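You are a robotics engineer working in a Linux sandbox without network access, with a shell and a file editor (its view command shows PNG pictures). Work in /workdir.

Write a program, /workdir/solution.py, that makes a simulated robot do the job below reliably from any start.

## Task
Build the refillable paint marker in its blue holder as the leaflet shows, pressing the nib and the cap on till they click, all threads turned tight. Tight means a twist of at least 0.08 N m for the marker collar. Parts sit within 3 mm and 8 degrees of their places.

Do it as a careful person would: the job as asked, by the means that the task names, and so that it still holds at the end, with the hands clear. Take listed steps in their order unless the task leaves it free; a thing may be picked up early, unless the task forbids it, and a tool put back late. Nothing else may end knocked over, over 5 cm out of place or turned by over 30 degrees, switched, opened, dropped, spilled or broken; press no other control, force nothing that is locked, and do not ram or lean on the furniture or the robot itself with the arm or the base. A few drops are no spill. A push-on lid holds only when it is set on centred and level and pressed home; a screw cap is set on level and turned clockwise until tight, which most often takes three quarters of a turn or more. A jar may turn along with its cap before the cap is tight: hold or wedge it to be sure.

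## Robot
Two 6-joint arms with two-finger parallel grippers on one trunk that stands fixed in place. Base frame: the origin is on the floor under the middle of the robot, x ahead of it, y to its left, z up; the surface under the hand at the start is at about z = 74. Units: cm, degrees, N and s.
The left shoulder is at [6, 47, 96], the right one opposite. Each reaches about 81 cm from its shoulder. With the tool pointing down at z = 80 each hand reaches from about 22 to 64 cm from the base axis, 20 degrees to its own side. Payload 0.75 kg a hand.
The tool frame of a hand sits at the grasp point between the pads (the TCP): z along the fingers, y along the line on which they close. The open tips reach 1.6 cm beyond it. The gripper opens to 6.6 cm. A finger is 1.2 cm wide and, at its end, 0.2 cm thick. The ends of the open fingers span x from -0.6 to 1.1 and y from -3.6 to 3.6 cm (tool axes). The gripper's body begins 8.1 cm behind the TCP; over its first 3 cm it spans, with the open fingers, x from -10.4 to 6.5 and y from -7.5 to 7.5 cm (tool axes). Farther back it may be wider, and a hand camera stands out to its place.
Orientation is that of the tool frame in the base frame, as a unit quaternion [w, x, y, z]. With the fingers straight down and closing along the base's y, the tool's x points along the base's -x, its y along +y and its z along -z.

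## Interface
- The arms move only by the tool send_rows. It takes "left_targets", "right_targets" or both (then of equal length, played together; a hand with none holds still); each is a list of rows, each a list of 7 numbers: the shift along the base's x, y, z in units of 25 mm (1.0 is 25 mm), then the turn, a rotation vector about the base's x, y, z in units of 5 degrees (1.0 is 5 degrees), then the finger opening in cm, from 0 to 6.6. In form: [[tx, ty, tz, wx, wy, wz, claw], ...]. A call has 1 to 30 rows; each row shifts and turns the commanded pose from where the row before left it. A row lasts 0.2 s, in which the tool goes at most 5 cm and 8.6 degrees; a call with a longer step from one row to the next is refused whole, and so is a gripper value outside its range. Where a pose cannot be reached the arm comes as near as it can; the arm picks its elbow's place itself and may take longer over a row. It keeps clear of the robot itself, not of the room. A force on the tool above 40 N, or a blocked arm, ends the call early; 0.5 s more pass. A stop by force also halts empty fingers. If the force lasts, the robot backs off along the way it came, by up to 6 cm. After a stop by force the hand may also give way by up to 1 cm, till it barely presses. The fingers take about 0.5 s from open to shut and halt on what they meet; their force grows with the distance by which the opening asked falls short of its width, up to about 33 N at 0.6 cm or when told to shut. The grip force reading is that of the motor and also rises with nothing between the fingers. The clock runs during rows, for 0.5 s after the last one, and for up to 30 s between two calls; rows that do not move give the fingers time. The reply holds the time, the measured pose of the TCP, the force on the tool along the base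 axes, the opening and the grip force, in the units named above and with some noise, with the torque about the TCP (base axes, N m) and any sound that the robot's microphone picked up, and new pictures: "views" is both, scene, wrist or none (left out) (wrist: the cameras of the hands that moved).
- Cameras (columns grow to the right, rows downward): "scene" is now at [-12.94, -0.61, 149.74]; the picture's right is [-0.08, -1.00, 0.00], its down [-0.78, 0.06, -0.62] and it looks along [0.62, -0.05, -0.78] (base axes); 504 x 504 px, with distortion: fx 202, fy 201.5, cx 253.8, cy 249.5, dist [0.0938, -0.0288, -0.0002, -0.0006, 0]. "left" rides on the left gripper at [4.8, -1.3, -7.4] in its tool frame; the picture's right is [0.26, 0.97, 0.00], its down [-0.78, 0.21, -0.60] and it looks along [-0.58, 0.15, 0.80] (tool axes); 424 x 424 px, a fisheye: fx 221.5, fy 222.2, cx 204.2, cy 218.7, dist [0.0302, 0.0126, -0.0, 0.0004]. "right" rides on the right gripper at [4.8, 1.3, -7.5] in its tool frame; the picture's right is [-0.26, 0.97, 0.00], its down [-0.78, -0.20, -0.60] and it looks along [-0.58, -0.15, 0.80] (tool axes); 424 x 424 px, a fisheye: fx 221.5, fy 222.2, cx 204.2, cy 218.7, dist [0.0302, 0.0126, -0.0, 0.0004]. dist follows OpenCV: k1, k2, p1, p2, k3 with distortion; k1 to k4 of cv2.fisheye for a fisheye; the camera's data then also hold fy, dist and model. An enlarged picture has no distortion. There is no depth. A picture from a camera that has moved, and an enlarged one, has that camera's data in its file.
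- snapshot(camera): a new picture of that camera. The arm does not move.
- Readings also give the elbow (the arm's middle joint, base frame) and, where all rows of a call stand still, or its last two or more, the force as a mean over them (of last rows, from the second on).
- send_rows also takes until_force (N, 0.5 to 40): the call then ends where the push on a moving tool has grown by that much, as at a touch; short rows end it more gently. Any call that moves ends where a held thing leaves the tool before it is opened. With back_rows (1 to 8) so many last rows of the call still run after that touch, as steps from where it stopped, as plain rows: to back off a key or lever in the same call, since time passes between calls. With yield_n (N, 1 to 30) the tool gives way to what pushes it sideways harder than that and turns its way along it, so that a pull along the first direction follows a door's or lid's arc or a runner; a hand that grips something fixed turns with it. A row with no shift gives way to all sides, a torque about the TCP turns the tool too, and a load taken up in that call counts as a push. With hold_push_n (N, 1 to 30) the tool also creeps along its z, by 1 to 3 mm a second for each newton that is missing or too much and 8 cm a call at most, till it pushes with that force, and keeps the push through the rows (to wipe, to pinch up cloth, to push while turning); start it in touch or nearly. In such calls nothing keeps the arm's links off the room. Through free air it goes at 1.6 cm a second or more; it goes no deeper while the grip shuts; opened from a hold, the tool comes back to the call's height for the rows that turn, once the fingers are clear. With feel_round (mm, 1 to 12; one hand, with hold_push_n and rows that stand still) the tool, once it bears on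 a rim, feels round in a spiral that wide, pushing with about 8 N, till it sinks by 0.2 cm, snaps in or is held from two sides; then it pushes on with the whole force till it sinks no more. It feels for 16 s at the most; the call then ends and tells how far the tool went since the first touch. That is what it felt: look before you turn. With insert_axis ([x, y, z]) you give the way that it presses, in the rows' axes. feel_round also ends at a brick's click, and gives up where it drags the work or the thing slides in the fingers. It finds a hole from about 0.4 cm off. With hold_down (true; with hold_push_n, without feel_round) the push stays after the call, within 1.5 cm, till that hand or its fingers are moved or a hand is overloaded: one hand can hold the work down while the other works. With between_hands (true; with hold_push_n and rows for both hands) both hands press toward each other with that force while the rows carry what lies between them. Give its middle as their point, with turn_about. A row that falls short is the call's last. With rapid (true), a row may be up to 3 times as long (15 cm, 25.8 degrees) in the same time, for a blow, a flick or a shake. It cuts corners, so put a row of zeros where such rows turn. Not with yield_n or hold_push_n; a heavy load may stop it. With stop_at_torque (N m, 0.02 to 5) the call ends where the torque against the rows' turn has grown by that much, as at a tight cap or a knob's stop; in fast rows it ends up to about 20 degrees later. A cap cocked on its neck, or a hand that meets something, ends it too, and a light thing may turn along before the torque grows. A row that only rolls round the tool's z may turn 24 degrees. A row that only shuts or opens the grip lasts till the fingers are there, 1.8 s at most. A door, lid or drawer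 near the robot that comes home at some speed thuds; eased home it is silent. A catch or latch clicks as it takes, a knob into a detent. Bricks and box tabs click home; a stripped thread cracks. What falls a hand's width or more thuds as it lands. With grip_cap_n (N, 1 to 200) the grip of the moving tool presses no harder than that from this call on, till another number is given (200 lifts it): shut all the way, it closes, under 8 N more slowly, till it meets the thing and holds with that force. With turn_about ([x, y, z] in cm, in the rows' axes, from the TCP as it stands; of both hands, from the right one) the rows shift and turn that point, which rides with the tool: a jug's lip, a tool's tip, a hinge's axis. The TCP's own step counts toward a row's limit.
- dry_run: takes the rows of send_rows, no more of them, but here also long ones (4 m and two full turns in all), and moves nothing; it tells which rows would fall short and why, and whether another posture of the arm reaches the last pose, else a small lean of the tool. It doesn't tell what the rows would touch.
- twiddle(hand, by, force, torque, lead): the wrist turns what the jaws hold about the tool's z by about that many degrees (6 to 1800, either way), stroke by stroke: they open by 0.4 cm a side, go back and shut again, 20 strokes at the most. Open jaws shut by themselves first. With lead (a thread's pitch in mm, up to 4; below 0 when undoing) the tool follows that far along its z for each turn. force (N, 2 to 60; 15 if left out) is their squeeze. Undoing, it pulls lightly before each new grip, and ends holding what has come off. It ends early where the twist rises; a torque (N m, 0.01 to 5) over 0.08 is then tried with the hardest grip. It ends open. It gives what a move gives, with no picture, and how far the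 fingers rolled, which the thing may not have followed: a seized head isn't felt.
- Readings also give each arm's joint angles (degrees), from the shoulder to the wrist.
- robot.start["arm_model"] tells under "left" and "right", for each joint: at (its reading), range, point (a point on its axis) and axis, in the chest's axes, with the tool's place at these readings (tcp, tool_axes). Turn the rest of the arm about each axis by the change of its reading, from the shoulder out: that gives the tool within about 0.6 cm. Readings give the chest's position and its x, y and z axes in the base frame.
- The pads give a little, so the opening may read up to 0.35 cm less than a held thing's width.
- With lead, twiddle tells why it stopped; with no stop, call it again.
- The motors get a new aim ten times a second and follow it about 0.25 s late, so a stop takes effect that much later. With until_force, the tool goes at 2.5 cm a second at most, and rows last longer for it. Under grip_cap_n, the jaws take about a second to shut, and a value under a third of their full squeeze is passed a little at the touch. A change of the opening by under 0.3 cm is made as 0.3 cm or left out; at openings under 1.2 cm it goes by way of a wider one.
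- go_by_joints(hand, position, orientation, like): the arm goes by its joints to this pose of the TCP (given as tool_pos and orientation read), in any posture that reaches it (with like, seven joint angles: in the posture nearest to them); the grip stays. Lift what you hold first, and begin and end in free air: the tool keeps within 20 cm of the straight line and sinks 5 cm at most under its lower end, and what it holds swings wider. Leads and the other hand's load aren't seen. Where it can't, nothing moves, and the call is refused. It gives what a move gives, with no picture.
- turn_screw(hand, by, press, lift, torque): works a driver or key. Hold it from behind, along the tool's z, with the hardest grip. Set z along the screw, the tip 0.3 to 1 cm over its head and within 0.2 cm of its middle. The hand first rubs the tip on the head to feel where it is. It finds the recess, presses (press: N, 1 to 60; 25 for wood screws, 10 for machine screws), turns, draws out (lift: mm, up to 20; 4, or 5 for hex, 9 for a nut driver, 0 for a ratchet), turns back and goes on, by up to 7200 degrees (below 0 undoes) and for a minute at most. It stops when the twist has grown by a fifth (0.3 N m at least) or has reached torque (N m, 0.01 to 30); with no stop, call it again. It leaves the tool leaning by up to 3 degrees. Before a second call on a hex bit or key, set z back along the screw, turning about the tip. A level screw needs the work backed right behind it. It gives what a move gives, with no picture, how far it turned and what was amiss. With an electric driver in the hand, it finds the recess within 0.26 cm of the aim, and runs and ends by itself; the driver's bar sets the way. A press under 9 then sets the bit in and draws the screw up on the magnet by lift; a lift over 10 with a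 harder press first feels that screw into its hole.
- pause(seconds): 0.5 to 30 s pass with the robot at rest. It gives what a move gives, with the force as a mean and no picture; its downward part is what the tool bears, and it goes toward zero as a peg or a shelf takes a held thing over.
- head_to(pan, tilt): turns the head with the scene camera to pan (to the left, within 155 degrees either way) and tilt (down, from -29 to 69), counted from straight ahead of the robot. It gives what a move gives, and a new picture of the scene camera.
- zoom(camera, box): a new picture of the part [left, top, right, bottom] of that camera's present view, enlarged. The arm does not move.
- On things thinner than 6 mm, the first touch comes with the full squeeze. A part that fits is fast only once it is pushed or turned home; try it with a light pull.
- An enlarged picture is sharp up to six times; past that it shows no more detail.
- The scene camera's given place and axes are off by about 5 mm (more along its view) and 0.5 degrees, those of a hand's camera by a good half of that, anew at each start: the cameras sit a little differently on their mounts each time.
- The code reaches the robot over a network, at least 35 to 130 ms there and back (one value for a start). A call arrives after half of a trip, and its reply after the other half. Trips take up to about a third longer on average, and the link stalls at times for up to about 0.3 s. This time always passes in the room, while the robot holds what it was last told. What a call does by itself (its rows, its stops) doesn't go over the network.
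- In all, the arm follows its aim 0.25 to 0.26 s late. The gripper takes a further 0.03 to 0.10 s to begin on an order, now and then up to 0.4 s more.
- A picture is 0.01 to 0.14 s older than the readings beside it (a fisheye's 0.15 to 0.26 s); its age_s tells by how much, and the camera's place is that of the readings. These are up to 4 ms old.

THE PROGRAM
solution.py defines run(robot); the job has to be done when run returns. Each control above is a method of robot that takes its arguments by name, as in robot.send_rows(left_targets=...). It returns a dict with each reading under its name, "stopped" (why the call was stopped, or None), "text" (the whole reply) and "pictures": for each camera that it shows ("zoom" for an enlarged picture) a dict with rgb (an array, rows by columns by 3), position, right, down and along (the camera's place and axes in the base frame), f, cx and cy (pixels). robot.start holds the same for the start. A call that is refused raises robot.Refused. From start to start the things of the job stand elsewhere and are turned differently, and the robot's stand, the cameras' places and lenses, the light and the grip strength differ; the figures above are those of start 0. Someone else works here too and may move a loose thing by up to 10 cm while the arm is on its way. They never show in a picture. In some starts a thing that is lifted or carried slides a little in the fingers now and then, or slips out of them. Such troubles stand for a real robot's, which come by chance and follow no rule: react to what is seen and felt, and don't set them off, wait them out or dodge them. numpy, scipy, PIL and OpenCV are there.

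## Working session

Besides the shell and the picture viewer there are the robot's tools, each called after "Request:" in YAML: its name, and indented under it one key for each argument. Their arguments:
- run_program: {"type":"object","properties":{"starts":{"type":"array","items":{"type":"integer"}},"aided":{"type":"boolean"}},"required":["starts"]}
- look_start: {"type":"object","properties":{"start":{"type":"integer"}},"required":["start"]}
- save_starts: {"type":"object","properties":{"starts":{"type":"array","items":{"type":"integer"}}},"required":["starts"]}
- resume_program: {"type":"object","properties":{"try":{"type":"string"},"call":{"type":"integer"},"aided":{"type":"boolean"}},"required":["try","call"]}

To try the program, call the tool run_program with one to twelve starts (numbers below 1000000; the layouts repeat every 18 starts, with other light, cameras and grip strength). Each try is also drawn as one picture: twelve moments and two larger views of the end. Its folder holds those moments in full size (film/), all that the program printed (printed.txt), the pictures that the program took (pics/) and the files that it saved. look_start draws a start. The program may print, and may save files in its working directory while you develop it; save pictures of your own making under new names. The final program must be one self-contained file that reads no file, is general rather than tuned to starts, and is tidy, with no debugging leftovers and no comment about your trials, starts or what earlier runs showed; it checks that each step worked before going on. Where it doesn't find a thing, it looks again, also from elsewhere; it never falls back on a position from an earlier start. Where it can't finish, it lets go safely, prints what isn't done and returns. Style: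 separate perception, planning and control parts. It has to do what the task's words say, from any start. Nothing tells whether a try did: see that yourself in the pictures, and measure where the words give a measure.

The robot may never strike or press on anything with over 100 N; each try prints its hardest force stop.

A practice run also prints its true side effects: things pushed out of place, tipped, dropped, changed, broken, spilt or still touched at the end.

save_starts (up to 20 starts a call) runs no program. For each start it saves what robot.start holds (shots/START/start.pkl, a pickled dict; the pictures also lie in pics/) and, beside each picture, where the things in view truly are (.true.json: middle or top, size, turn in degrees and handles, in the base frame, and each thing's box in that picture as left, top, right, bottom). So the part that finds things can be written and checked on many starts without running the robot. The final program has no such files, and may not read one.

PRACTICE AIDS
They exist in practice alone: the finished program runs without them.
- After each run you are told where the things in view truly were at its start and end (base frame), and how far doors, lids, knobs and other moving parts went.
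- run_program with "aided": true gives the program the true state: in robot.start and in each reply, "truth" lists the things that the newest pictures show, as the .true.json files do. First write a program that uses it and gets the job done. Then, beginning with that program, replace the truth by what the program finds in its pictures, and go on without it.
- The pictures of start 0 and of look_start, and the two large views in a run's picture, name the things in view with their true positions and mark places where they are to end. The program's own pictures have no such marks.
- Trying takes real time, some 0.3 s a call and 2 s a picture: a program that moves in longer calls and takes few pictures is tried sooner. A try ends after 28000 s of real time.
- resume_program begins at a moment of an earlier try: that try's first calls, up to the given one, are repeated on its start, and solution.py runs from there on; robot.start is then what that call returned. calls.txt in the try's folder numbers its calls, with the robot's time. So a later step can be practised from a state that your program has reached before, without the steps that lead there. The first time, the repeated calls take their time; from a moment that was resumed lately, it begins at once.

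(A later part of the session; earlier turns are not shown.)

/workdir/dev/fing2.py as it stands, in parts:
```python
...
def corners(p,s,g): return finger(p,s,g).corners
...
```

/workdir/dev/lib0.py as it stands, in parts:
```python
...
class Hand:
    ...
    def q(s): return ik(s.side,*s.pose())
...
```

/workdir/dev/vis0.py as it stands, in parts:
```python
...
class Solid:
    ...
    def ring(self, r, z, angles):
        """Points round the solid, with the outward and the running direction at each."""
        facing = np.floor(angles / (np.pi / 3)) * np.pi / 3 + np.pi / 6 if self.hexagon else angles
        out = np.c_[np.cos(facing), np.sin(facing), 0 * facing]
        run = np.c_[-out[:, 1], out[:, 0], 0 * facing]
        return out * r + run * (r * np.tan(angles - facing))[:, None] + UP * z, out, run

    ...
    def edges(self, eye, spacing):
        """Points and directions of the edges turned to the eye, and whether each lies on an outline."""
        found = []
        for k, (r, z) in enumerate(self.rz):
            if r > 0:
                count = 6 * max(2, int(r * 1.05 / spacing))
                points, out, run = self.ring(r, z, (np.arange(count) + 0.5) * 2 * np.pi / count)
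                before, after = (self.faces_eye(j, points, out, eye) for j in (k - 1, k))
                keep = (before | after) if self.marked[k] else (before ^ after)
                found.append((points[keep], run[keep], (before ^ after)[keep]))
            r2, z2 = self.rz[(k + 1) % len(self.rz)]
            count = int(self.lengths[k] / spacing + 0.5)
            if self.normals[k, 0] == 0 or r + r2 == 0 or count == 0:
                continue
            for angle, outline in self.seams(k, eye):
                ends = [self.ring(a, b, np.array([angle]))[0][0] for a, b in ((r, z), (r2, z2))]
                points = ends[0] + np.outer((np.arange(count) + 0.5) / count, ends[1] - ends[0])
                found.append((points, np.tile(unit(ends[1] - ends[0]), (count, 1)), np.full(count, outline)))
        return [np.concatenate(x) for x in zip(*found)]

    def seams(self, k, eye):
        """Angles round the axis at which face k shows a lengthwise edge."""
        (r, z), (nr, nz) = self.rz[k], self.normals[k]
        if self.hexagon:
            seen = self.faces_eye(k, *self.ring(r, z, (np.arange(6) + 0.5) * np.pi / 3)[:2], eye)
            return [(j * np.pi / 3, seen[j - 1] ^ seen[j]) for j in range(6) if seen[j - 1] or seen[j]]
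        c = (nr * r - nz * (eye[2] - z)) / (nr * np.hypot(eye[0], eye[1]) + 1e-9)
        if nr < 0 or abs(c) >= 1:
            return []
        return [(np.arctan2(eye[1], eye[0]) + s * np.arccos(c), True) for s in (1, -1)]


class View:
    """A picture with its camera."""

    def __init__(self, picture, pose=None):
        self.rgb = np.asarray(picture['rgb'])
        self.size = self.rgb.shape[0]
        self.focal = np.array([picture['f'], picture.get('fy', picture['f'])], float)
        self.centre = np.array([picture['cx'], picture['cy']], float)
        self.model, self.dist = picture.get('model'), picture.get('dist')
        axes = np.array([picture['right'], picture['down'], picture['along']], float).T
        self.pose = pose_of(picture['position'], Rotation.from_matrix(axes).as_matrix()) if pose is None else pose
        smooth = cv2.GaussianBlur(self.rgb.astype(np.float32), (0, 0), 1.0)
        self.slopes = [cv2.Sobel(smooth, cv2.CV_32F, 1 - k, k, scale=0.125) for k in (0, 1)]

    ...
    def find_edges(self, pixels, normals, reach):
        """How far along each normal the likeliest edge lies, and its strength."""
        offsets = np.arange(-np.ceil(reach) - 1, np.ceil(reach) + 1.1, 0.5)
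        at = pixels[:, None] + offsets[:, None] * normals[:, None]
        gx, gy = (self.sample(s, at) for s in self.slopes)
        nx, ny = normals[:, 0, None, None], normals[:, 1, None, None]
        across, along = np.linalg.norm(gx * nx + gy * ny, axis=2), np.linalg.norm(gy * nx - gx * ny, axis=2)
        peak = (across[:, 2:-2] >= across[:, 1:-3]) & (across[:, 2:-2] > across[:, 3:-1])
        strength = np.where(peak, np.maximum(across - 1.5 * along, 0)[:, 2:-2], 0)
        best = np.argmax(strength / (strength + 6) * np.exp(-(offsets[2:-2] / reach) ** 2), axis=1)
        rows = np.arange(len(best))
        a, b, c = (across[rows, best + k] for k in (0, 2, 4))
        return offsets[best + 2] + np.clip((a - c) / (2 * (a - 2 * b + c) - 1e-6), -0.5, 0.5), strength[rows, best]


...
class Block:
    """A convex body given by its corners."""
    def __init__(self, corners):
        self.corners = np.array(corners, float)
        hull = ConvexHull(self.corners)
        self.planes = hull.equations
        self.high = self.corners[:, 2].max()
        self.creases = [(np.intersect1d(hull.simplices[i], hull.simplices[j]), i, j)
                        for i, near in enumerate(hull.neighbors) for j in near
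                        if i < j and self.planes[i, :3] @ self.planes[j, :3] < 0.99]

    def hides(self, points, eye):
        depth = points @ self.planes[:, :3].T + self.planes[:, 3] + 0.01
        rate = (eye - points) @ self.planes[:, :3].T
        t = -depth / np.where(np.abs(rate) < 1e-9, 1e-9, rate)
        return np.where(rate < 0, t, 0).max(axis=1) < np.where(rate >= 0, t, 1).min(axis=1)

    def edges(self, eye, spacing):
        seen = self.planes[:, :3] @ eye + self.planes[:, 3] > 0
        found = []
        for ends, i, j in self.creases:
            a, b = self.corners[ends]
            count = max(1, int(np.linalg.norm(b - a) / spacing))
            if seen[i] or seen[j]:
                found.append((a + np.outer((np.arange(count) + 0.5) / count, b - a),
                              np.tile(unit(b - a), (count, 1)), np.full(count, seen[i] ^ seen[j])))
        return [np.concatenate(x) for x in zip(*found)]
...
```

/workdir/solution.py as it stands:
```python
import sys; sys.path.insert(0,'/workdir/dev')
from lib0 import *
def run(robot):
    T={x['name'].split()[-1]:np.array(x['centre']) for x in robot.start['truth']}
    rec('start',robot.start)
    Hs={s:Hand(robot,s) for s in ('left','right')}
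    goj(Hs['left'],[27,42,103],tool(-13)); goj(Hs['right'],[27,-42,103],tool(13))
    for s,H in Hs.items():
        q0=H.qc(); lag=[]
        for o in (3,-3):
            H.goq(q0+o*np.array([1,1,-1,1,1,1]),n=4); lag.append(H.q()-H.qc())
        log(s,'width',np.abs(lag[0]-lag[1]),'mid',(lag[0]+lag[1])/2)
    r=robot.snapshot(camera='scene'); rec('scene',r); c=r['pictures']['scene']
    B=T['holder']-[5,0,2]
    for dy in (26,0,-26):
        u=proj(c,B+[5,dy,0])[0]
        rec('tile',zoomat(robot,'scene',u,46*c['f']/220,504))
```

View /workdir/tmp/m.png

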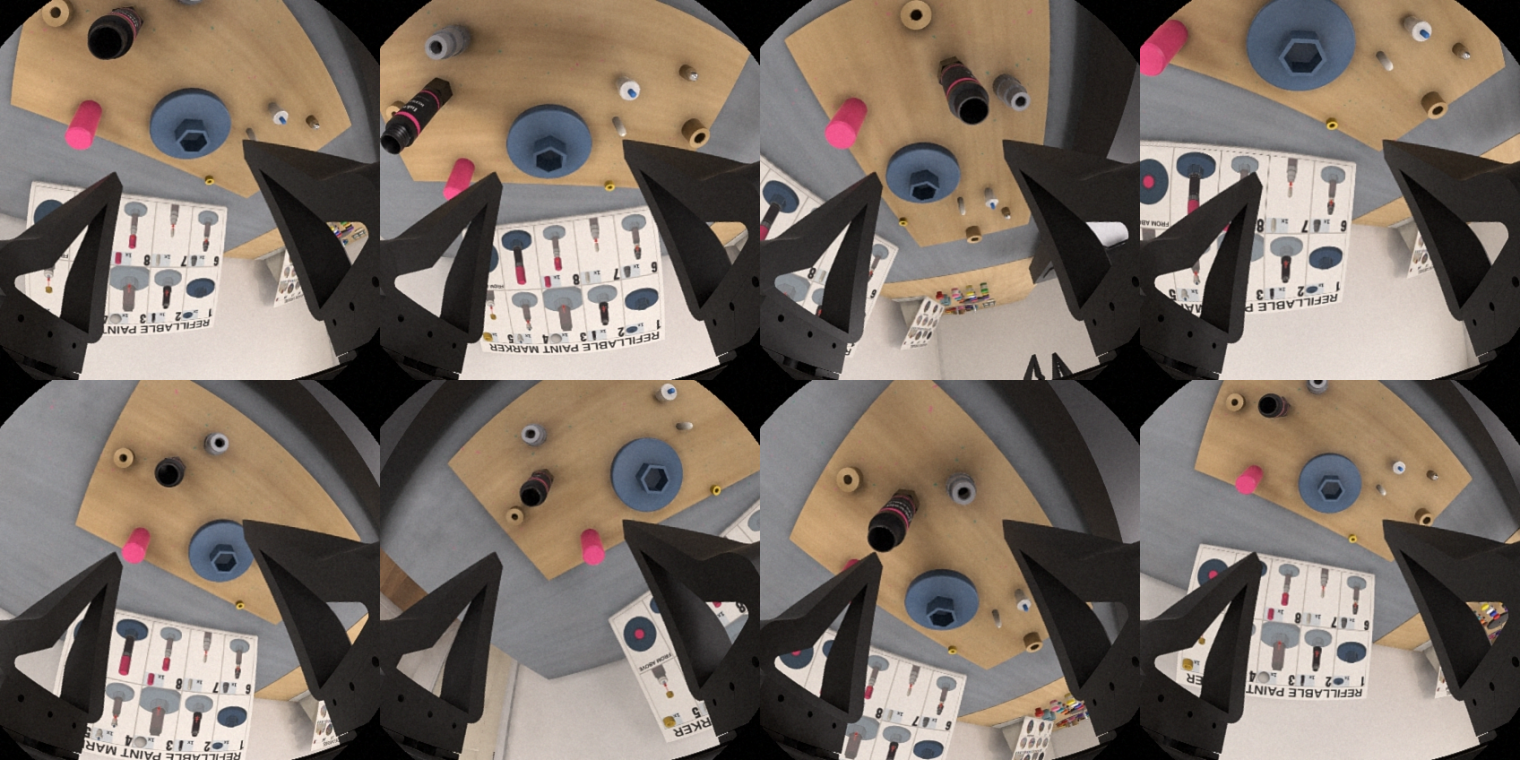

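```bash
cd /workdir
cat > src/00_geometry.py <<'E'
"""Builds the refillable paint marker in its holder.

Parts of this file: geometry, models, perception, planning, control, the job.
Units are cm, degrees, N and s. A pose is a 4 x 4 matrix.
"""
from dataclasses import dataclass, field

import cv2
import numpy as np
from scipy.optimize import least_squares
from scipy.spatial import ConvexHull
from scipy.spatial.transform import Rotation

# ======================================================================
# Geometry
# ======================================================================

UP = np.array([0.0, 0.0, 1.0])


def unit(v):
    v = np.asarray(v, float)
    return v / (np.linalg.norm(v, axis=-1, keepdims=True) + 1e-12)


def axis_rotation(angle, i, j):
    """The turn that takes axis i toward axis j; an array of angles gives an array of matrices."""
    angle = np.radians(angle)
    matrix = np.zeros(np.shape(angle) + (3, 3)) + np.eye(3)
    matrix[..., i, i] = matrix[..., j, j] = np.cos(angle)
    matrix[..., j, i], matrix[..., i, j] = np.sin(angle), -np.sin(angle)
    return matrix


def rot_y(angle):
    return axis_rotation(angle, 2, 0)


def rot_z(angle):
    return axis_rotation(angle, 0, 1)


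def from_rotvec(vector):
    return cv2.Rodrigues(np.radians(np.asarray(vector, float)))[0]


def to_rotvec(matrix):
    return np.degrees(Rotation.from_matrix(matrix).as_rotvec())


def pose_of(position=(0, 0, 0), rotation=np.eye(3)):
    pose = np.zeros(np.broadcast_shapes(np.shape(position)[:-1], np.shape(rotation)[:-2]) + (4, 4))
    pose[..., :3, :3], pose[..., :3, 3], pose[..., 3, 3] = rotation, position, 1
    return pose


def inverse(pose):
    return np.linalg.inv(pose)


def apply(pose, points):
    return np.asarray(points, float) @ pose[:3, :3].T + pose[:3, 3]


def shifted(pose, shift):
    return pose_of(pose[..., :3, 3] + shift, pose[..., :3, :3])


def turned(pose, rotation, about):
    return pose_of(about - rotation @ about, rotation) @ pose


def moved(pose, twist, about):
    """The pose turned about a point and shifted; the twist is the shift followed by the rotation vector."""
    return shifted(turned(pose, from_rotvec(twist[3:]), about), twist[:3])


def twist_between(start, end):
    return np.r_[end[:3, 3] - start[:3, 3], to_rotvec(end[:3, :3] @ start[:3, :3].T)]


def raised(pose, height):
    """The pose moved along its own z."""
    return shifted(pose, pose[..., :3, 2] * height)


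def angle_between(a, b):
    return float(np.degrees(np.arccos(np.clip(unit(a) @ unit(b), -1, 1))))


def aligning(a, b):
    """The smallest rotation that takes direction a to direction b."""
    return from_rotvec(unit(np.cross(a, b)) * angle_between(a, b))


def azimuth(v):
    return np.degrees(np.arctan2(v[..., 1], v[..., 0]))


def heading(angle):
    return rot_z(angle)[..., 0]


def wrapped(angle, period=360.0):
    return (angle + period / 2) % period - period / 2


def flat_distance(a, b):
    return float(np.hypot(a[0] - b[0], a[1] - b[1]))
E
cat > src/10_models.py <<'E'


# ======================================================================
# Models: shapes of the things and of the robot
# ======================================================================

class Solid:
    """A round or six-sided solid about the z axis.

    Its profile runs from the foot outward, up and inward again. Each point of it is
    (radius, height, whether an edge shows there, colour of the face that follows)."""
    CELL = 0.02
    FLATS = heading(np.array([30.0, 90.0, 150.0]))[:, :2]

    def __init__(self, profile, hexagon=False):
        self.hexagon = hexagon
        self.rz = np.array([p[:2] for p in profile], float)
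        self.marked = [p[2] for p in profile]
        self.colours = [p[3] for p in profile]
        step = np.roll(self.rz, -1, axis=0) - self.rz
        self.lengths = np.linalg.norm(step, axis=1)
        self.normals = unit(np.c_[step[:, 1], -step[:, 0]])
        self.low, self.high = self.rz[:, 1].min(), self.rz[:, 1].max()
        self.radius = self.rz[:, 0].max() * (1.155 if hexagon else 1)
        cells = np.round((self.rz - [0, self.low]) / self.CELL).astype(np.int32) + [0, 2]
        grid = np.zeros(cells.max(axis=0)[::-1] + 4, np.uint8)
        cv2.fillPoly(grid, [cells], 1)
        self.grid = cv2.erode(grid, np.ones((3, 3), np.uint8)) > 0

    def contains(self, points):
        flat = points[..., :2]
        r = np.abs(flat @ self.FLATS.T).max(axis=-1) if self.hexagon else np.hypot(flat[..., 0], flat[..., 1])
        column = np.minimum(r / self.CELL + 0.5, self.grid.shape[1] - 1).astype(int)
        row = np.clip((points[..., 2] - self.low) / self.CELL + 2.5, 0, self.grid.shape[0] - 1).astype(int)
        return self.grid[row, column]

    def hides(self, points, eye):
        rays = unit(eye - points)
        to_middle = np.array([0, 0, (self.low + self.high) / 2]) - points
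        along = (to_middle * rays).sum(axis=1)
        chord = self.radius ** 2 + (self.high - self.low) ** 2 / 4 - (to_middle ** 2).sum(axis=1) + along ** 2
        half = np.sqrt(np.maximum(chord, 0))
        near = (chord > 0) & (along + half > 0)
        hidden = np.zeros(len(points), bool)
        if near.any():
            first, last = np.maximum(along - half, 0.05)[near], (along + half)[near]
            t = first[:, None] + (last - first)[:, None] * np.linspace(0, 1, 70) ** 1.3
            hidden[near] = self.contains(points[near, None] + t[..., None] * rays[near, None]).any(axis=1)
        return hidden

    def ring(self, r, z, angles):
        """Points round the solid, with the outward and the running direction at each."""
        facing = np.floor(angles / (np.pi / 3)) * np.pi / 3 + np.pi / 6 if self.hexagon else angles
        out = np.stack([np.cos(facing), np.sin(facing), 0 * facing], axis=1)
        run = np.stack([-out[:, 1], out[:, 0], 0 * facing], axis=1)
        return out * r + run * (r * np.tan(angles - facing))[:, None] + UP * z, out, run

    def faces_eye(self, k, points, out, eye):
        return ((eye - points) * (out * self.normals[k, 0] + UP * self.normals[k, 1])).sum(axis=1) > 0

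    def edges(self, eye, spacing):
        """Points and directions of the edges turned to the eye, and whether each lies on an outline."""
        found = []
        for k, (r, z) in enumerate(self.rz):
            if r > 0:
                count = 6 * max(2, int(r * 1.05 / spacing))
                points, out, run = self.ring(r, z, (np.arange(count) + 0.5) * 2 * np.pi / count)
                before, after = (self.faces_eye(j, points, out, eye) for j in (k - 1, k))
                keep = (before | after) if self.marked[k] else (before ^ after)
                found.append((points[keep], run[keep], (before ^ after)[keep]))
            r2, z2 = self.rz[(k + 1) % len(self.rz)]
            count = int(self.lengths[k] / spacing + 0.5)
            if self.normals[k, 0] == 0 or r + r2 == 0 or count == 0:
                continue
            for angle, outline in self.seams(k, eye):
                ends = [self.ring(a, b, np.array([angle]))[0][0] for a, b in ((r, z), (r2, z2))]
                points = ends[0] + np.outer((np.arange(count) + 0.5) / count, ends[1] - ends[0])
                found.append((points, np.tile(unit(ends[1] - ends[0]), (count, 1)), np.full(count, outline)))
        return [np.concatenate(x) for x in zip(*found)]

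    def seams(self, k, eye):
        """Angles round the axis at which face k shows a lengthwise edge."""
        (r, z), (nr, nz) = self.rz[k], self.normals[k]
        if self.hexagon:
            seen = self.faces_eye(k, *self.ring(r, z, (np.arange(6) + 0.5) * np.pi / 3)[:2], eye)
            return [(j * np.pi / 3, seen[j - 1] ^ seen[j]) for j in range(6) if seen[j - 1] or seen[j]]
        c = (nr * r - nz * (eye[2] - z)) / (nr * np.hypot(eye[0], eye[1]) + 1e-9)
        if nr < 0 or abs(c) >= 1:
            return []
        return [(np.arctan2(eye[1], eye[0]) + s * np.arccos(c), True) for s in (1, -1)]


class Block:
    """A convex body given by its corners."""

    def __init__(self, corners):
        self.corners = np.array(corners, float)
        hull = ConvexHull(self.corners)
        self.planes = hull.equations
        self.creases = [(np.intersect1d(hull.simplices[i], hull.simplices[j]), i, j)
                        for i, near in enumerate(hull.neighbors) for j in near
                        if i < j and self.planes[i, :3] @ self.planes[j, :3] < 0.99]

    def hides(self, points, eye):
        depth = points @ self.planes[:, :3].T + self.planes[:, 3] + 0.01
        rate = (eye - points) @ self.planes[:, :3].T
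        t = -depth / np.where(np.abs(rate) < 1e-9, 1e-9, rate)
        return np.where(rate < 0, t, 0).max(axis=1) < np.where(rate >= 0, t, 1).min(axis=1)

    def edges(self, eye, spacing):
        seen = self.planes[:, :3] @ eye + self.planes[:, 3] > 0
        found = []
        for ends, i, j in self.creases:
            a, b = self.corners[ends]
            count = int(np.clip(np.linalg.norm(b - a) / spacing, 1, 80))
            if seen[i] or seen[j]:
                found.append((a + np.outer((np.arange(count) + 0.5) / count, b - a),
                              np.tile(unit(b - a), (count, 1)), np.full(count, seen[i] ^ seen[j])))
        return [np.concatenate(x) for x in zip(*found)]


def box(xs, ys, zs):
    return Block([(x, y, z) for x in xs for y in ys for z in zs])


def lathe(colour, *profile, hexagon=False):
    """A solid from points (radius, height), each with, if need be, SMOOTH and another colour from there on."""
    points = []
    for r, z, *more in profile:
        colour = next((m for m in more if m != SMOOTH), colour)
        points.append((r, z, SMOOTH not in more, colour))
    return Solid(points, hexagon)


SMOOTH = 'smooth'


@dataclass(eq=False)
class Part:
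    name: str
    solids: list

    def __post_init__(self):
        self.height = max(s.high for s in self.solids)
        self.radius = max(s.rz[:, 0].max() for s in self.solids)

    def middle(self, pose):
        return apply(pose, UP * self.height / 2)


BARREL = Part('barrel', [
    lathe('black', (0, 0), (1.40, 0), (1.40, 2.38), (0, 2.38), hexagon=True),
    lathe('black', (0, 1), (1.385, 1), (1.385, 3.2, 'pink'), (1.385, 3.4, 'black'), (1.385, 7.38, 'pink'),
          (1.385, 7.8, 'black'), (1.385, 8.45), (1.04, 8.5, SMOOTH), (1.04, 9.9, SMOOTH), (0.9, 9.9),
          (0.9, 2, SMOOTH), (0, 2))])
BALL = Part('ball', [lathe('steel', *[(0.6 * np.sin(a) * (0.1 < a < 3.1), 0.6 - 0.6 * np.cos(a), SMOOTH)
                                      for a in np.linspace(0, np.pi, 17)])])
VALVE = Part('valve', [
    lathe('white', (0, 0), (0.5, 0), (0.79, 0.61, SMOOTH), (0.79, 2.2, SMOOTH), (1.01, 2.2), (1.01, 2.9, SMOOTH),
          (0.9, 3.0, SMOOTH), (0.295, 3.0, 'blue'), (0.295, 3.87, SMOOTH), (0.19, 4.0, SMOOTH), (0, 4.0))])
RING = Part('foam ring', [lathe('yellow', (0.365, 0), (0.75, 0), (0.75, 0.9), (0.445, 0.9), (0.365, 0.82))])
COLLAR = Part('collar', [
    lathe('grey', (1.1, 0), (1.42, 0), (1.42, 1.58), (1.255, 1.6, SMOOTH), (1.255, 3.19), (0.98, 3.19),
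          (0.98, 4.5), (0.615, 4.5), (0.51, 4.4), (0.51, 3.0, SMOOTH), (1.1, 2.8, SMOOTH))])
NIB = Part('nib', [lathe('felt', (0, 0), (0.39, 0), (0.48, 0.1, SMOOTH), (0.48, 2.63, SMOOTH),
                         (0.375, 3.07, SMOOTH), (0.15, 3.3, SMOOTH), (0, 3.3))])
CAP = Part('cap', [lathe('pink', (1.3, 0), (1.51, 0), (1.51, 5.42), (1.35, 5.6), (0, 5.6), (0, 5.3),
                         (1.3, 5.3, SMOOTH))])
PARTS = [BARREL, BALL, VALVE, RING, COLLAR, NIB, CAP]

# The holder's frame has its origin on the board, x away from the robot and z up.
HOLDER = [lathe('navy', (0, 0), (5.19, 0), (5.19, 1.37, SMOOTH), (5.03, 1.59, SMOOTH), (0, 1.59)),
          lathe('navy', (0, 1), (1.82, 1, SMOOTH), (1.82, 1.6), (1.82, 3.81), (1.456, 3.81), (1.456, 1.2, SMOOTH),
                (0, 1.2), hexagon=True)]
BOARD_X, BOARD_Y, BOARD_THICKNESS = (-18.0, 8.0), (-22.5, 22.5), 1.2
BOARD = box(BOARD_X, BOARD_Y, (-BOARD_THICKNESS, 0))

FINGERTIP, PAD_X = 1.56, 0.35


def finger(side, opening, back=-3.5, margin=0.0):
    """One finger in the tool frame, from its tip to the given z."""
    tip = [(PAD_X + s * (0.494 + margin), y, FINGERTIP + margin) for s in (-1, 1) for y in (-margin, 0.188 + margin)]
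    root = [(PAD_X + s * (w + margin), y, -3.5) for s in (-1, 1)
            for w, y in ((2.305, 0.504 - margin), (1.514, 2.364 + margin))]
    tip, root = np.array(tip), np.array(root)
    root = tip + (root - tip) * (FINGERTIP - back) / (FINGERTIP + 3.5)
    return Block((np.r_[tip, root] + [0, opening / 2, 0]) * [1, side, 1])


class Linkage:
    """The links of one arm, and how its joint readings map to the true pose of the tool.

    Joints are taken in the order waist, shoulder, elbow, forearm roll, wrist pitch, tool roll."""
    UPPER_ARM, FOREARM, HAND = np.array([5.955, 0, 30.0]), 30.0, 19.97
    ERROR_SPREAD = np.r_[[3.0] * 6, [1.0] * 3, [0.3] * 2, [1.0] * 2, [0.08] * 3, [0.3] * 3]

    def __init__(self, shoulder):
        self.shoulder = np.array(shoulder, float)
        self.sightings = []
        self.set_errors(np.zeros(len(self.ERROR_SPREAD)))

    def set_errors(self, errors):
        self.errors = errors
        self.base = moved(np.eye(4), np.r_[errors[6:11], 0], self.shoulder)
        self.flange = moved(np.eye(4), errors[13:], np.zeros(3))

    def nominal_pose(self, q):
        upper = rot_z(q[..., 0]) @ rot_y(q[..., 1])
        fore = upper @ rot_y(q[..., 2])
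        tool = fore @ rot_z(q[..., 3]) @ rot_y(q[..., 4]) @ rot_z(q[..., 5])
        return pose_of(self.shoulder + upper @ self.UPPER_ARM + fore[..., 2] * self.FOREARM
                       + tool[..., 2] * self.HAND, tool)

    def nominal_joints(self, pose):
        """Joints with the elbow up and the wrist bent forward; a pose out of reach gives a straight elbow."""
        wrist = pose[..., :3, 3] - pose[..., :3, 2] * self.HAND - self.shoulder
        out, up = np.hypot(wrist[..., 0], wrist[..., 1]), wrist[..., 2]
        upper, crank = np.linalg.norm(self.UPPER_ARM), np.arctan2(self.UPPER_ARM[0], self.UPPER_ARM[2])
        bend = np.arccos(np.clip((out ** 2 + up ** 2 - upper ** 2 - self.FOREARM ** 2)
                                 / (2 * upper * self.FOREARM), -1, 1))
        lean = np.arctan2(out, up) - np.arctan2(self.FOREARM * np.sin(bend), upper + self.FOREARM * np.cos(bend))
        waist, shoulder, elbow = azimuth(wrist), np.degrees(lean - crank), np.degrees(bend + crank)
        hand = rot_y(-shoulder - elbow) @ rot_z(-waist) @ pose[..., :3, :3]
        return np.stack([waist, shoulder, elbow, azimuth(hand[..., 2]),
                         np.degrees(np.arccos(np.clip(hand[..., 2, 2], -1, 1))),
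                         np.degrees(np.arctan2(hand[..., 2, 1], -hand[..., 2, 0]))], axis=-1)

    def offsets(self, q):
        upper, fore = np.sin(np.radians(q[..., 1])), np.sin(np.radians(q[..., 1] + q[..., 2]))
        offsets = np.zeros(q.shape) + self.errors[:6]
        offsets[..., 1] += self.errors[11] * (upper + 0.6 * fore)
        offsets[..., 2] += self.errors[12] * fore
        return offsets

    def pose(self, q):
        return self.base @ self.nominal_pose(q + self.offsets(q)) @ self.flange

    def joints(self, pose):
        true = self.nominal_joints(inverse(self.base) @ pose @ inverse(self.flange))
        return true - self.offsets(true - self.offsets(true))

    def learn(self, q, seen):
        """Takes in that the tool was seen at this pose while the joints read q."""
        self.sightings.append((q, seen))
        readings, poses = (np.array(x) for x in zip(*self.sightings))

        def misfit(errors):
            self.set_errors(errors)
            model = self.pose(readings)
            turn = to_rotvec(model[:, :3, :3] @ poses[:, :3, :3].transpose(0, 2, 1))
            miss = np.c_[(model - poses)[:, :3, 3] / 0.1, turn / 0.25]
            return np.r_[miss.ravel() / (1 + (miss.ravel() / 3) ** 2) ** 0.25, errors / self.ERROR_SPREAD]

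        self.set_errors(least_squares(misfit, self.errors, x_scale=self.ERROR_SPREAD, max_nfev=30).x)
E
cat > src/20_perception.py <<'E'


# ======================================================================
# Perception: fitting shapes to pictures
# ======================================================================

class View:
    """A picture with its camera."""

    def __init__(self, picture, pose=None):
        self.rgb = np.asarray(picture['rgb'])
        self.size = self.rgb.shape[0]
        self.focal = np.array([picture['f'], picture.get('fy', picture['f'])], float)
        self.centre = np.array([picture['cx'], picture['cy']], float)
        self.model, self.dist = picture.get('model'), picture.get('dist')
        self.pose = self.given_pose(picture) if pose is None else pose
        smooth = cv2.GaussianBlur(self.rgb.astype(np.float32), (0, 0), 1.0)
        self.slopes = [cv2.Sobel(smooth, cv2.CV_32F, 1 - k, k, scale=0.125) for k in (0, 1)]

    @staticmethod
    def given_pose(picture):
        axes = np.array([picture['right'], picture['down'], picture['along']], float).T
        return pose_of(picture['position'], Rotation.from_matrix(axes).as_matrix())

    @property
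    def eye(self):
        return self.pose[:3, 3]

    def project(self, points):
        local = (np.asarray(points, float) - self.eye) @ self.pose[:3, :3]
        off = np.hypot(local[..., 0], local[..., 1]) + 1e-12
        t = np.arctan2(off, local[..., 2])
        if self.model == 'fisheye':
            t = t * np.polyval(np.r_[self.dist[3::-1], 1], t * t)
        else:
            t = np.tan(np.minimum(t, 1.5))
            if self.model:
                t = t * np.polyval(np.r_[self.dist[1::-1], 1], np.minimum(t * t, 2))
        return self.centre + self.focal * local[..., :2] * (t / off)[..., None]

    def rays(self, pixels):
        flat = (np.asarray(pixels, float) - self.centre) / self.focal
        t = off = np.linalg.norm(flat, axis=-1) + 1e-12
        for _ in range(8 if self.model else 0):
            t = off / np.polyval(np.r_[self.dist[3 if self.model == 'fisheye' else 1::-1], 1], t * t)
        t = t if self.model == 'fisheye' else np.arctan(t)
        return np.concatenate([flat * (np.sin(t) / off)[..., None], np.cos(t)[..., None]], axis=-1) @ self.pose[:3, :3].T

    def at_height(self, pixels, z):
        rays = self.rays(pixels)
        return self.eye + rays * (z - self.eye[2]) / np.minimum(rays[..., 2:], -1e-3)

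    def scale(self, point):
        """Pixels to the centimetre at a point."""
        return self.focal[0] / np.linalg.norm(point - self.eye)

    def within(self, pixels, margin=3):
        inside = ((pixels > margin) & (pixels < self.size - 1 - margin)).all(axis=-1)
        if self.model == 'fisheye':
            inside &= np.linalg.norm((pixels - self.centre) / self.focal, axis=-1) < 1.08
        return inside

    @staticmethod
    def sample(image, pixels):
        return cv2.remap(image, pixels.astype(np.float32), None, cv2.INTER_LINEAR, borderMode=cv2.BORDER_REPLICATE)

    def normals(self, points, directions):
        along = unit(self.project(points + 0.01 * directions) - self.project(points))
        return np.c_[along[:, 1], -along[:, 0]]

    def find_edges(self, pixels, normals, reach):
        """How far along each normal the likeliest edge lies, and its strength."""
        offsets = np.arange(-np.ceil(reach) - 1, np.ceil(reach) + 1.1, 0.5)
        at = pixels[:, None] + offsets[:, None] * normals[:, None]
        gx, gy = (self.sample(s, at) for s in self.slopes)
        nx, ny = normals[:, 0, None, None], normals[:, 1, None, None]
        across, along = np.linalg.norm(gx * nx + gy * ny, axis=2), np.linalg.norm(gy * nx - gx * ny, axis=2)
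        peak = (across[:, 2:-2] >= across[:, 1:-3]) & (across[:, 2:-2] > across[:, 3:-1])
        strength = np.where(peak, np.maximum(across - 1.5 * along, 0)[:, 2:-2], 0)
        best = np.argmax(strength / (strength + 6) * np.exp(-(offsets[2:-2] / reach) ** 2), axis=1)
        rows = np.arange(len(best))
        a, b, c = (across[rows, best + k] for k in (0, 2, 4))
        return offsets[best + 2] + np.clip((a - c) / (2 * (a - 2 * b + c) - 1e-6), -0.5, 0.5), strength[rows, best]

    def edge_map(self, angle, blur):
        """From 0 to 1, how clearly an edge with its normal at this angle lies near each pixel."""
        (gx, gy), (nx, ny) = self.slopes, heading(angle)[:2].astype(np.float32)
        strength = np.maximum(np.linalg.norm(gx * nx + gy * ny, axis=2) - 1.5 * np.linalg.norm(gy * nx - gx * ny, axis=2), 0)
        return cv2.GaussianBlur(cv2.dilate(strength / (strength + 3), np.ones((3, 3))), (0, 0), blur)


def placed(solids, pose=np.eye(4)):
    """A body is a list of solids, each with its pose."""
    return [(solid, pose) for solid in solids]


def carried(body, pose):
    return [(solid, pose @ own) for solid, own in body]


def unhidden(points, eye, body):
    keep = np.ones(len(points), bool)
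    for solid, pose in body:
        back = inverse(pose)
        keep[keep] = ~solid.hides(apply(back, points[keep]), apply(back, eye))
    return keep


def visible_edges(body, view, hiders=(), gap=5.0):
    """Points on the edges of a body that the view shows, about gap pixels apart, and the edges' normals there."""
    found = []
    for solid, pose in body:
        points, runs, _ = solid.edges(apply(inverse(pose), view.eye), gap / view.scale(pose[:3, 3]))
        found.append((apply(pose, points), runs @ pose[:3, :3].T))
    points, runs = (np.concatenate(x) for x in zip(*found))
    keep = view.within(view.project(points))
    keep[keep] = unhidden(points[keep], view.eye, list(body) + list(hiders))
    return points[keep], view.normals(points[keep], runs[keep])


@dataclass
class Fit:
    pose: np.ndarray
    match: float
    doubt: np.ndarray = field(default_factory=lambda: np.zeros(6))


def freedom(shift, turn, axes=np.eye(3)):
    """How far a pose may be off along and about the given axes, as a matrix from unit errors to a twist."""
    return np.kron(np.eye(2), axes) * np.r_[np.ones(3) * shift, np.ones(3) * turn]


def fit_pose(body, pose, views, spread, about, hiders=(), reaches=(9, 6, 4, 3, 2, 2), start=None):
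    """Moves a body, within the spread round the pose, till its edges lie on those in the views."""
    errors = np.zeros(6) if start is None else np.linalg.lstsq(spread, twist_between(
        pose_of(about, pose[:3, :3]), start @ inverse(pose) @ pose_of(about, pose[:3, :3])), rcond=None)[0]
    for reach in reaches:
        twist = spread @ errors
        here, rows = carried(body, moved(pose, twist, about)), []
        for view in views:
            points, normals = visible_edges(here, view, hiders)
            if len(points):
                pixels = view.project(points)
                pull = np.stack([((view.project(points + 1e-3 * e) - pixels) * normals).sum(axis=1) * 1e3
                                 for e in np.eye(3)], axis=1)
                swing = np.radians(np.cross(points - about - twist[:3], pull))
                rows.append((np.c_[pull, swing] @ spread, *view.find_edges(pixels, normals, reach)))
        if sum(len(row[1]) for row in rows) < 12:
            return Fit(pose, 0.0)
        slopes, offsets, strengths = (np.concatenate(x) for x in zip(*rows))
        step = np.zeros(6)
        for width in (0.6, 0.6, 0.3, 0.3, 0.3):
            miss = offsets - slopes @ step
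            weights = strengths / (strengths + 3) / (1 + (miss / (reach * width)) ** 2) ** 2 * min(1, 150 / len(miss))
            information = slopes.T @ (slopes * weights[:, None]) + np.eye(6)
            step = np.linalg.solve(information, slopes.T @ (weights * offsets) - errors)
        errors = errors + step
    return Fit(moved(pose, spread @ errors, about), float(np.mean((np.abs(miss) < 1) & (strengths > 1.3))),
               np.sqrt(np.diag(spread @ np.linalg.inv(information) @ spread.T)))


def slide_to_edges(body, pose, view, about, reach, scales=(1.0,), hiders=()):
    """A rough pose: the body slid across the view, by up to reach cm, to where its edges suit best."""
    points, normals = visible_edges(carried(body, pose), view, hiders)
    pixels, middle = view.project(points), view.project(about)
    bins = np.round(azimuth(normals) / 22.5).astype(int) % 8
    span = int(np.clip(reach * view.scale(about) / 2, 1, 100))
    pad = span + 100
    maps = [np.pad(view.edge_map(22.5 * b, 1.5)[::2, ::2], pad) for b in range(8)]
    best = (-1.0, 1.0, np.zeros(2))
    for scale in scales:
        cells = np.clip(np.round((middle + (pixels - middle) * scale) / 2).astype(int), -99, view.size // 2 + 99) + pad
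        score = np.zeros((2 * span + 1,) * 2, np.float32)
        for (x, y), b in zip(cells, bins):
            score += maps[b][y - span:y + span + 1, x - span:x + span + 1]
        if score.max() > best[0]:
            best = (score.max(), scale, 2 * (np.array(np.unravel_index(score.argmax(), score.shape))[::-1] - span))
    found = view.eye + view.rays(middle + best[2]) * np.linalg.norm(about - view.eye) / best[1]
    return shifted(pose, found - about)


def swing_to_edges(body, pose, view, hiders=(), reach=8):
    """Rough poses, the best first: the body swung round the camera to where its edges suit."""
    points, normals = visible_edges(carried(body, pose), view, hiders, gap=10)
    bins = np.round(azimuth(normals) / 22.5).astype(int) % 8
    maps = np.array([view.edge_map(22.5 * b, 2.5) for b in range(8)])
    steps = np.arange(-reach, reach + 0.1)
    turns = np.stack(np.meshgrid(steps, steps, steps[::2]), axis=-1).reshape(-1, 3) @ view.pose[:3, :3].T
    rotations = Rotation.from_rotvec(np.radians(turns)).as_matrix()
    pixels = view.project(view.eye + (points - view.eye) @ rotations.transpose(0, 2, 1))
    cells = np.clip(np.round(pixels).astype(int), 0, view.size - 1)
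    score = (maps[bins, cells[..., 1], cells[..., 0]] * view.within(pixels)).sum(axis=1)
    chosen = []
    for k in np.argsort(-score)[:200]:
        if all(np.linalg.norm(turns[k] - turns[j]) > 2.5 for j in chosen):
            chosen.append(k)
    return [turned(pose, rotations[k], view.eye) for k in chosen[:5]]


def finger_hiders(tool, opening):
    return placed([finger(side, opening, back=-6.5, margin=0.04) for side in (-1, 1)], tool)


def fit_mount(shots, mount):
    """The camera's pose in the frame of the fingers, from pictures of them, each with its opening."""
    spread, errors = np.array([0.3, 0.3, 0.3, 0.25, 0.25, 0.25]), np.zeros(6)
    for reach in (16, 14, 12, 9, 7, 5, 4, 3, 2, 2):
        information, pull = np.diag(1 / spread ** 2), -errors / spread ** 2
        for picture, opening in shots:
            view = View(picture, moved(mount, errors, mount[:3, 3]))
            lines = [(c[i], c[j], np.linspace(0.05, last, count))
                     for c in (finger(side, opening).corners for side in (-1, 1))
                     for i, j, last, count in ((0, 2, 0.95, 8), (2, 3, 0.8, 2), (3, 7, 0.75, 25), (0, 4, 0.95, 25))]
            points = np.concatenate([a + np.outer(t, b - a) for a, b, t in lines])
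            normals = view.normals(points, np.concatenate([np.tile(unit(b - a), (len(t), 1)) for a, b, t in lines]))
            pixels = view.project(points)
            offsets, strengths = view.find_edges(pixels, normals, reach)
            slopes = np.stack([((pixels - view.project(apply(moved(np.eye(4), 1e-3 * e, view.eye), points)))
                                * normals).sum(axis=1) * 1e3 for e in np.eye(6)], axis=1)
            beside = pixels[:, None] + normals[:, None] * (offsets[:, None] + [-2.5, 2.5])[..., None]
            dark = view.sample(view.rgb, beside).max(axis=2).min(axis=1) < 70
            weights = strengths / (strengths + 10) / (1 + (offsets / reach / 0.7) ** 2) ** 2 * view.within(pixels) * dark
            information += slopes.T @ (slopes * weights[:, None])
            pull += slopes.T @ (weights * offsets)
        errors = errors + np.linalg.solve(information, pull)
    return moved(mount, errors, mount[:3, 3])
E
cat > src/40_control.py <<'E'


# ======================================================================
# Control
# ======================================================================

class Arm:
    """Moves one arm by its joints. They stick, so each is aimed past its goal by the lag that it has shown."""
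    ROW_SHIFT, ROW_TURN = 2.5, 5.0

    def __init__(self, robot, side):
        self.robot, self.side = robot, side
        self.reply = robot.start
        self.links = Linkage(robot.start['arm_model'][side]['point'][1] + np.array(robot.start['chest position']))
        self.aim = self.joints
        self.sag, self.play = np.zeros(6), np.array([0.1, 0.5, 0.35, 0.15, 0.25, 0.1])
        self.sense = np.zeros(6)
        self.opening = self.width
        picture = robot.start['pictures'][side]
        self.lens = View(picture)
        self.mount = inverse(self.links.nominal_pose(self.joints)) @ self.lens.pose

    @property
    def joints(self):
        w, x, y, z = self.reply[self.side + '_orientation']
        return self.links.nominal_joints(pose_of(self.reply[self.side + '_tool_pos'],
                                                 Rotation.from_quat([x, y, z, w]).as_matrix()))

    @property
    def pose(self):
        return self.links.pose(self.joints)

    @property
    def width(self):
        return self.reply[self.side + '_gripper_width']

    def send(self, aims, **options):
        """Sends one row for each set of joint aims."""
        poses = self.links.nominal_pose(np.array([self.aim, *aims]))
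        rows = [np.r_[twist_between(a, b) / np.repeat([self.ROW_SHIFT, self.ROW_TURN], 3), self.opening].tolist()
                for a, b in zip(poses, poses[1:])]
        for first in range(0, len(rows), 30):
            self.reply = self.robot.send_rows(**{self.side + '_targets': rows[first:first + 30]}, **options)
            self.aim = aims[min(first + 30, len(rows)) - 1]

    def stepped(self, aims, pace):
        """The way through the aims, cut into rows of at most pace cm."""
        rows = []
        for start, end in zip([self.aim, *aims], aims):
            poses = self.links.nominal_pose(np.linspace(start, end, 9))
            shift = 8 * np.linalg.norm(np.diff(poses[:, :3, 3], axis=0), axis=1).max()
            turn = 8 * np.linalg.norm(to_rotvec(poses[1:, :3, :3] @ poses[:-1, :3, :3].transpose(0, 2, 1)), axis=1).max()
            count = int(np.ceil(max(shift / pace, turn / 7, np.abs(end - start).max() / 9, 1)))
            rows += list(np.linspace(start, end, count + 1)[1:])
        return rows

    def follow(self, goals, pace=3.0, learn=True, **options):
        """Goes through the joint goals."""
        before, sense, aims = self.joints, self.sense, []
        for start, goal in zip([before, *goals], goals):
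            sense = np.where(np.abs(goal - start) > 0.02, np.sign(goal - start), sense)
            aims.append(goal + self.sag + sense * self.play)
        self.send(self.stepped(aims, pace), **options)
        if learn:
            self.note_lag(before, sense, np.abs(goals[-1] - before).max() < 8)

    def note_lag(self, before, sense, nearby):
        now = self.joints
        surprise = self.aim - now - self.sag - sense * self.play
        slid = (np.abs(now - before) > 0.06) | (surprise * sense > 0)
        reversed_here = slid & (sense * self.sense < 0) & nearby
        widening = np.where(reversed_here, np.maximum(surprise * sense / 2, 0.02 - self.play), 0)
        self.play = self.play + widening
        self.sag = self.sag + np.where(slid, surprise - widening * sense, 0)
        self.sense = np.where(slid, sense, self.sense)

    def settle(self, goal, tolerance=0.03, point=np.zeros(3), tries=6):
        """Corrects the arm till the given point of the tool is where the goal pose has it."""
        for _ in range(tries):
            if np.linalg.norm(apply(self.pose, point) - apply(goal, point)) < tolerance:
                break
            self.follow([self.links.joints(goal)])

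    def slide(self, goal, pace=1.0, **options):
        """Goes along a straight line."""
        start = self.pose
        twist = twist_between(start, goal)
        count = int(np.ceil(max(np.linalg.norm(twist[:3]) / pace, np.linalg.norm(twist[3:]) / 6, 1)))
        self.follow([self.links.joints(moved(start, twist * k / count, start[:3, 3])) for k in range(1, count + 1)],
                    pace=3.0, **options)

    def grip(self, opening, force=200):
        self.opening = float(opening)
        self.send([self.aim], grip_cap_n=force)

    def look(self):
        return View(self.robot.snapshot(camera=self.side)['pictures'][self.side], self.pose @ self.mount)

    def look_at(self, points, margin=0.0):
        """An enlarged picture that holds the points, with a margin in cm."""
        self.lens.pose = self.pose @ self.mount
        pixels = self.lens.project(points)
        low, high = pixels.min(axis=0), pixels.max(axis=0)
        half = np.clip((high - low).max() / 2 + margin * self.lens.scale(np.mean(points, axis=0)), 36, 150)
        middle = np.clip((low + high) / 2, half, self.lens.size - half)
        reply = self.robot.zoom(camera=self.side, box=np.r_[middle - half, middle + half].tolist())
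        return View(reply['pictures']['zoom'], self.lens.pose)
E
cat > build.py <<'E'
import sys,glob
text=''.join(open(f).read() for f in sorted(glob.glob('/workdir/src/*.py')))
open('/workdir/dev/prod.py','w').write(text)
if len(sys.argv)>1: text+='\n'+open('/workdir/dev/overlay.py').read()+'\n'+''.join(open(f).read() for f in sys.argv[1:])
open('/workdir/solution.py','w').write(text)
E
cat > dev/overlay.py <<'E'
import pickle, os, time
np.set_printoptions(precision=2,suppress=True,linewidth=220)
LOG=open('log.txt','a')
def log(*a): print(*[round(float(x),3) if isinstance(x,(float,np.floating)) else x for x in a],file=LOG,flush=True)
def tool_rot(yaw,tilt=0): return rot_z(yaw)@rot_y(180-tilt)
class Proxy:
    def __init__(s,robot,n=0): s.r=robot; s.n=n; s.start=robot.start; s.Refused=robot.Refused; s.truth={}; s.take(robot.start)
    def take(s,r):
        for t in r.get('truth') or []: s.truth[t['name']]=t
    def __getattr__(s,k):
        if k in('r','__getstate__','__setstate__'): raise AttributeError(k)
        f=getattr(s.r,k)
        def g(**kw):
            s.n+=1; r=f(**kw); s.take(r)
            if r.get('stopped') or 'reach' in r['text'] or 'sound' in r['text']: log('  #',s.n,k,r.get('stopped'),'|',r['text'][:r['text'].find('clock')][:300].replace('\n',' '),r.get('sound'))
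            return r
        return g
    def T(s,name): return [t for n,t in s.truth.items() if name.split()[-1] in n][0]
DN=[0]
def draw(view,bodies,tag,hiders=(),size=636,gamma=.75):
    sc=size/view.size; im=cv2.resize((255*(view.rgb/255.)**gamma).astype(np.uint8),(size,size),interpolation=cv2.INTER_CUBIC)
    for k,b in enumerate(bodies):
        if not len(b): continue
        other=[x for j,o in enumerate(bodies) if j!=k for x in o]
        for u in view.project(visible_edges(b,view,list(hiders)+other,gap=6)[0]):
            cv2.circle(im,tuple(np.round(((u+.5)*sc-.5)*16).astype(int)),13,[(0,255,0),(0,255,255),(255,0,0)][k%3],-1,cv2.LINE_AA,4)
    if tag is None: return im
    DN[0]+=1; cv2.putText(im,f'{DN[0]} {tag}',(4,18),0,.6,(255,255,0),2)
    cv2.imwrite(f'd{DN[0]:03d}_{tag.replace(" ","_")}.jpg',im[...,::-1],[1,92])
E
cat > dev/e1.py <<'E'
def run(robot):
    robot=Proxy(robot)
    H=pose_of(np.array(robot.T('holder')['centre'])-[0,0,1.9]); world=placed(HOLDER+[BOARD])
    L,R=Arm(robot,'left'),Arm(robot,'right')
    R.follow([R.links.joints(pose_of([27,-42,103],tool_rot(13)))])
    A=L; m0=A.mount; shots=[(robot.start['pictures']['left'],6.6)]
    A.mount=fit_mount(shots,m0); log('mount',twist_between(m0,A.mount))
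    az=azimuth(H[:3,3]-A.links.shoulder)
    for k,(d,z,yaw,tilt) in enumerate([(0,16,0,10),(-3,14,40,20),(-3,14,-40,20),(2,19,0,30)]):
        A.follow([A.links.joints(pose_of(H[:3,3]+heading(az)*d+UP*z,tool_rot(az+yaw,tilt)))])
        t0=time.process_time()
        v=A.look(); hid=finger_hiders(A.pose,A.width)
        starts=swing_to_edges(world,H,v,hid) if k==0 else [H]
        f=max((fit_pose(world,s,[v],freedom(2,5),H[:3,3],hid,(10,8,6,4,3,2,2)) for s in starts),key=lambda f:f.match)
        seen=H@inverse(f.pose)@A.pose; log('look',f.match,twist_between(A.pose,seen),f.doubt,time.process_time()-t0); draw(v,[carried(world,f.pose)],'cal',hid)
        A.links.learn(A.joints,seen); log('  res',twist_between(A.pose,seen),A.links.errors)
    G=pose_of(H[:3,3]+UP*14,tool_rot(az,15)); rng=np.random.default_rng(0)
    for k in range(8):
        g=shifted(G,rng.normal(size=3)*(.15 if k%2 else 1)); G=g; e=[]
        for it in range(5):
            A.follow([A.links.joints(g)]); e.append(np.linalg.norm(A.pose[:3,3]-g[:3,3]))
        log('settle',np.array(e)*10,'sag',A.sag,'play',A.play)
    p=A.pose
    for k in range(2): A.reply=robot.pause(seconds=2); log('creep',twist_between(p,A.pose)*10)
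    for k in range(8):
        G=shifted(G,-UP*.4); A.follow([A.links.joints(G)]); log('down',twist_between(G,A.pose)*10,A.sense)
    T=A.links.nominal_pose(A.joints+[2,-3,0,0,0,0]); x,y,z,w=Rotation.from_matrix(T[:3,:3]).as_quat()
    A.reply=robot.go_by_joints(hand='left',position=T[:3,3].tolist(),orientation=[w,x,y,z],like=list(A.reply['left_joint angles']))
    log(A.reply['text'][:200]); A.aim=A.links.nominal_joints(T); log('gbj lag',A.aim-A.joints,'sag',A.sag)
    q0=A.aim
    for o in (3,-3):
        A.send(A.stepped([q0+o*np.array([1,-1,1,1,1,1])],1)); log('lag',A.aim-A.joints)
    print(open('log.txt').read()[-2400:])
E
python3 build.py dev/e1.py; cd tmp && python3 -c "exec(open('../solution.py').read())"
```

```text
(no output)
```

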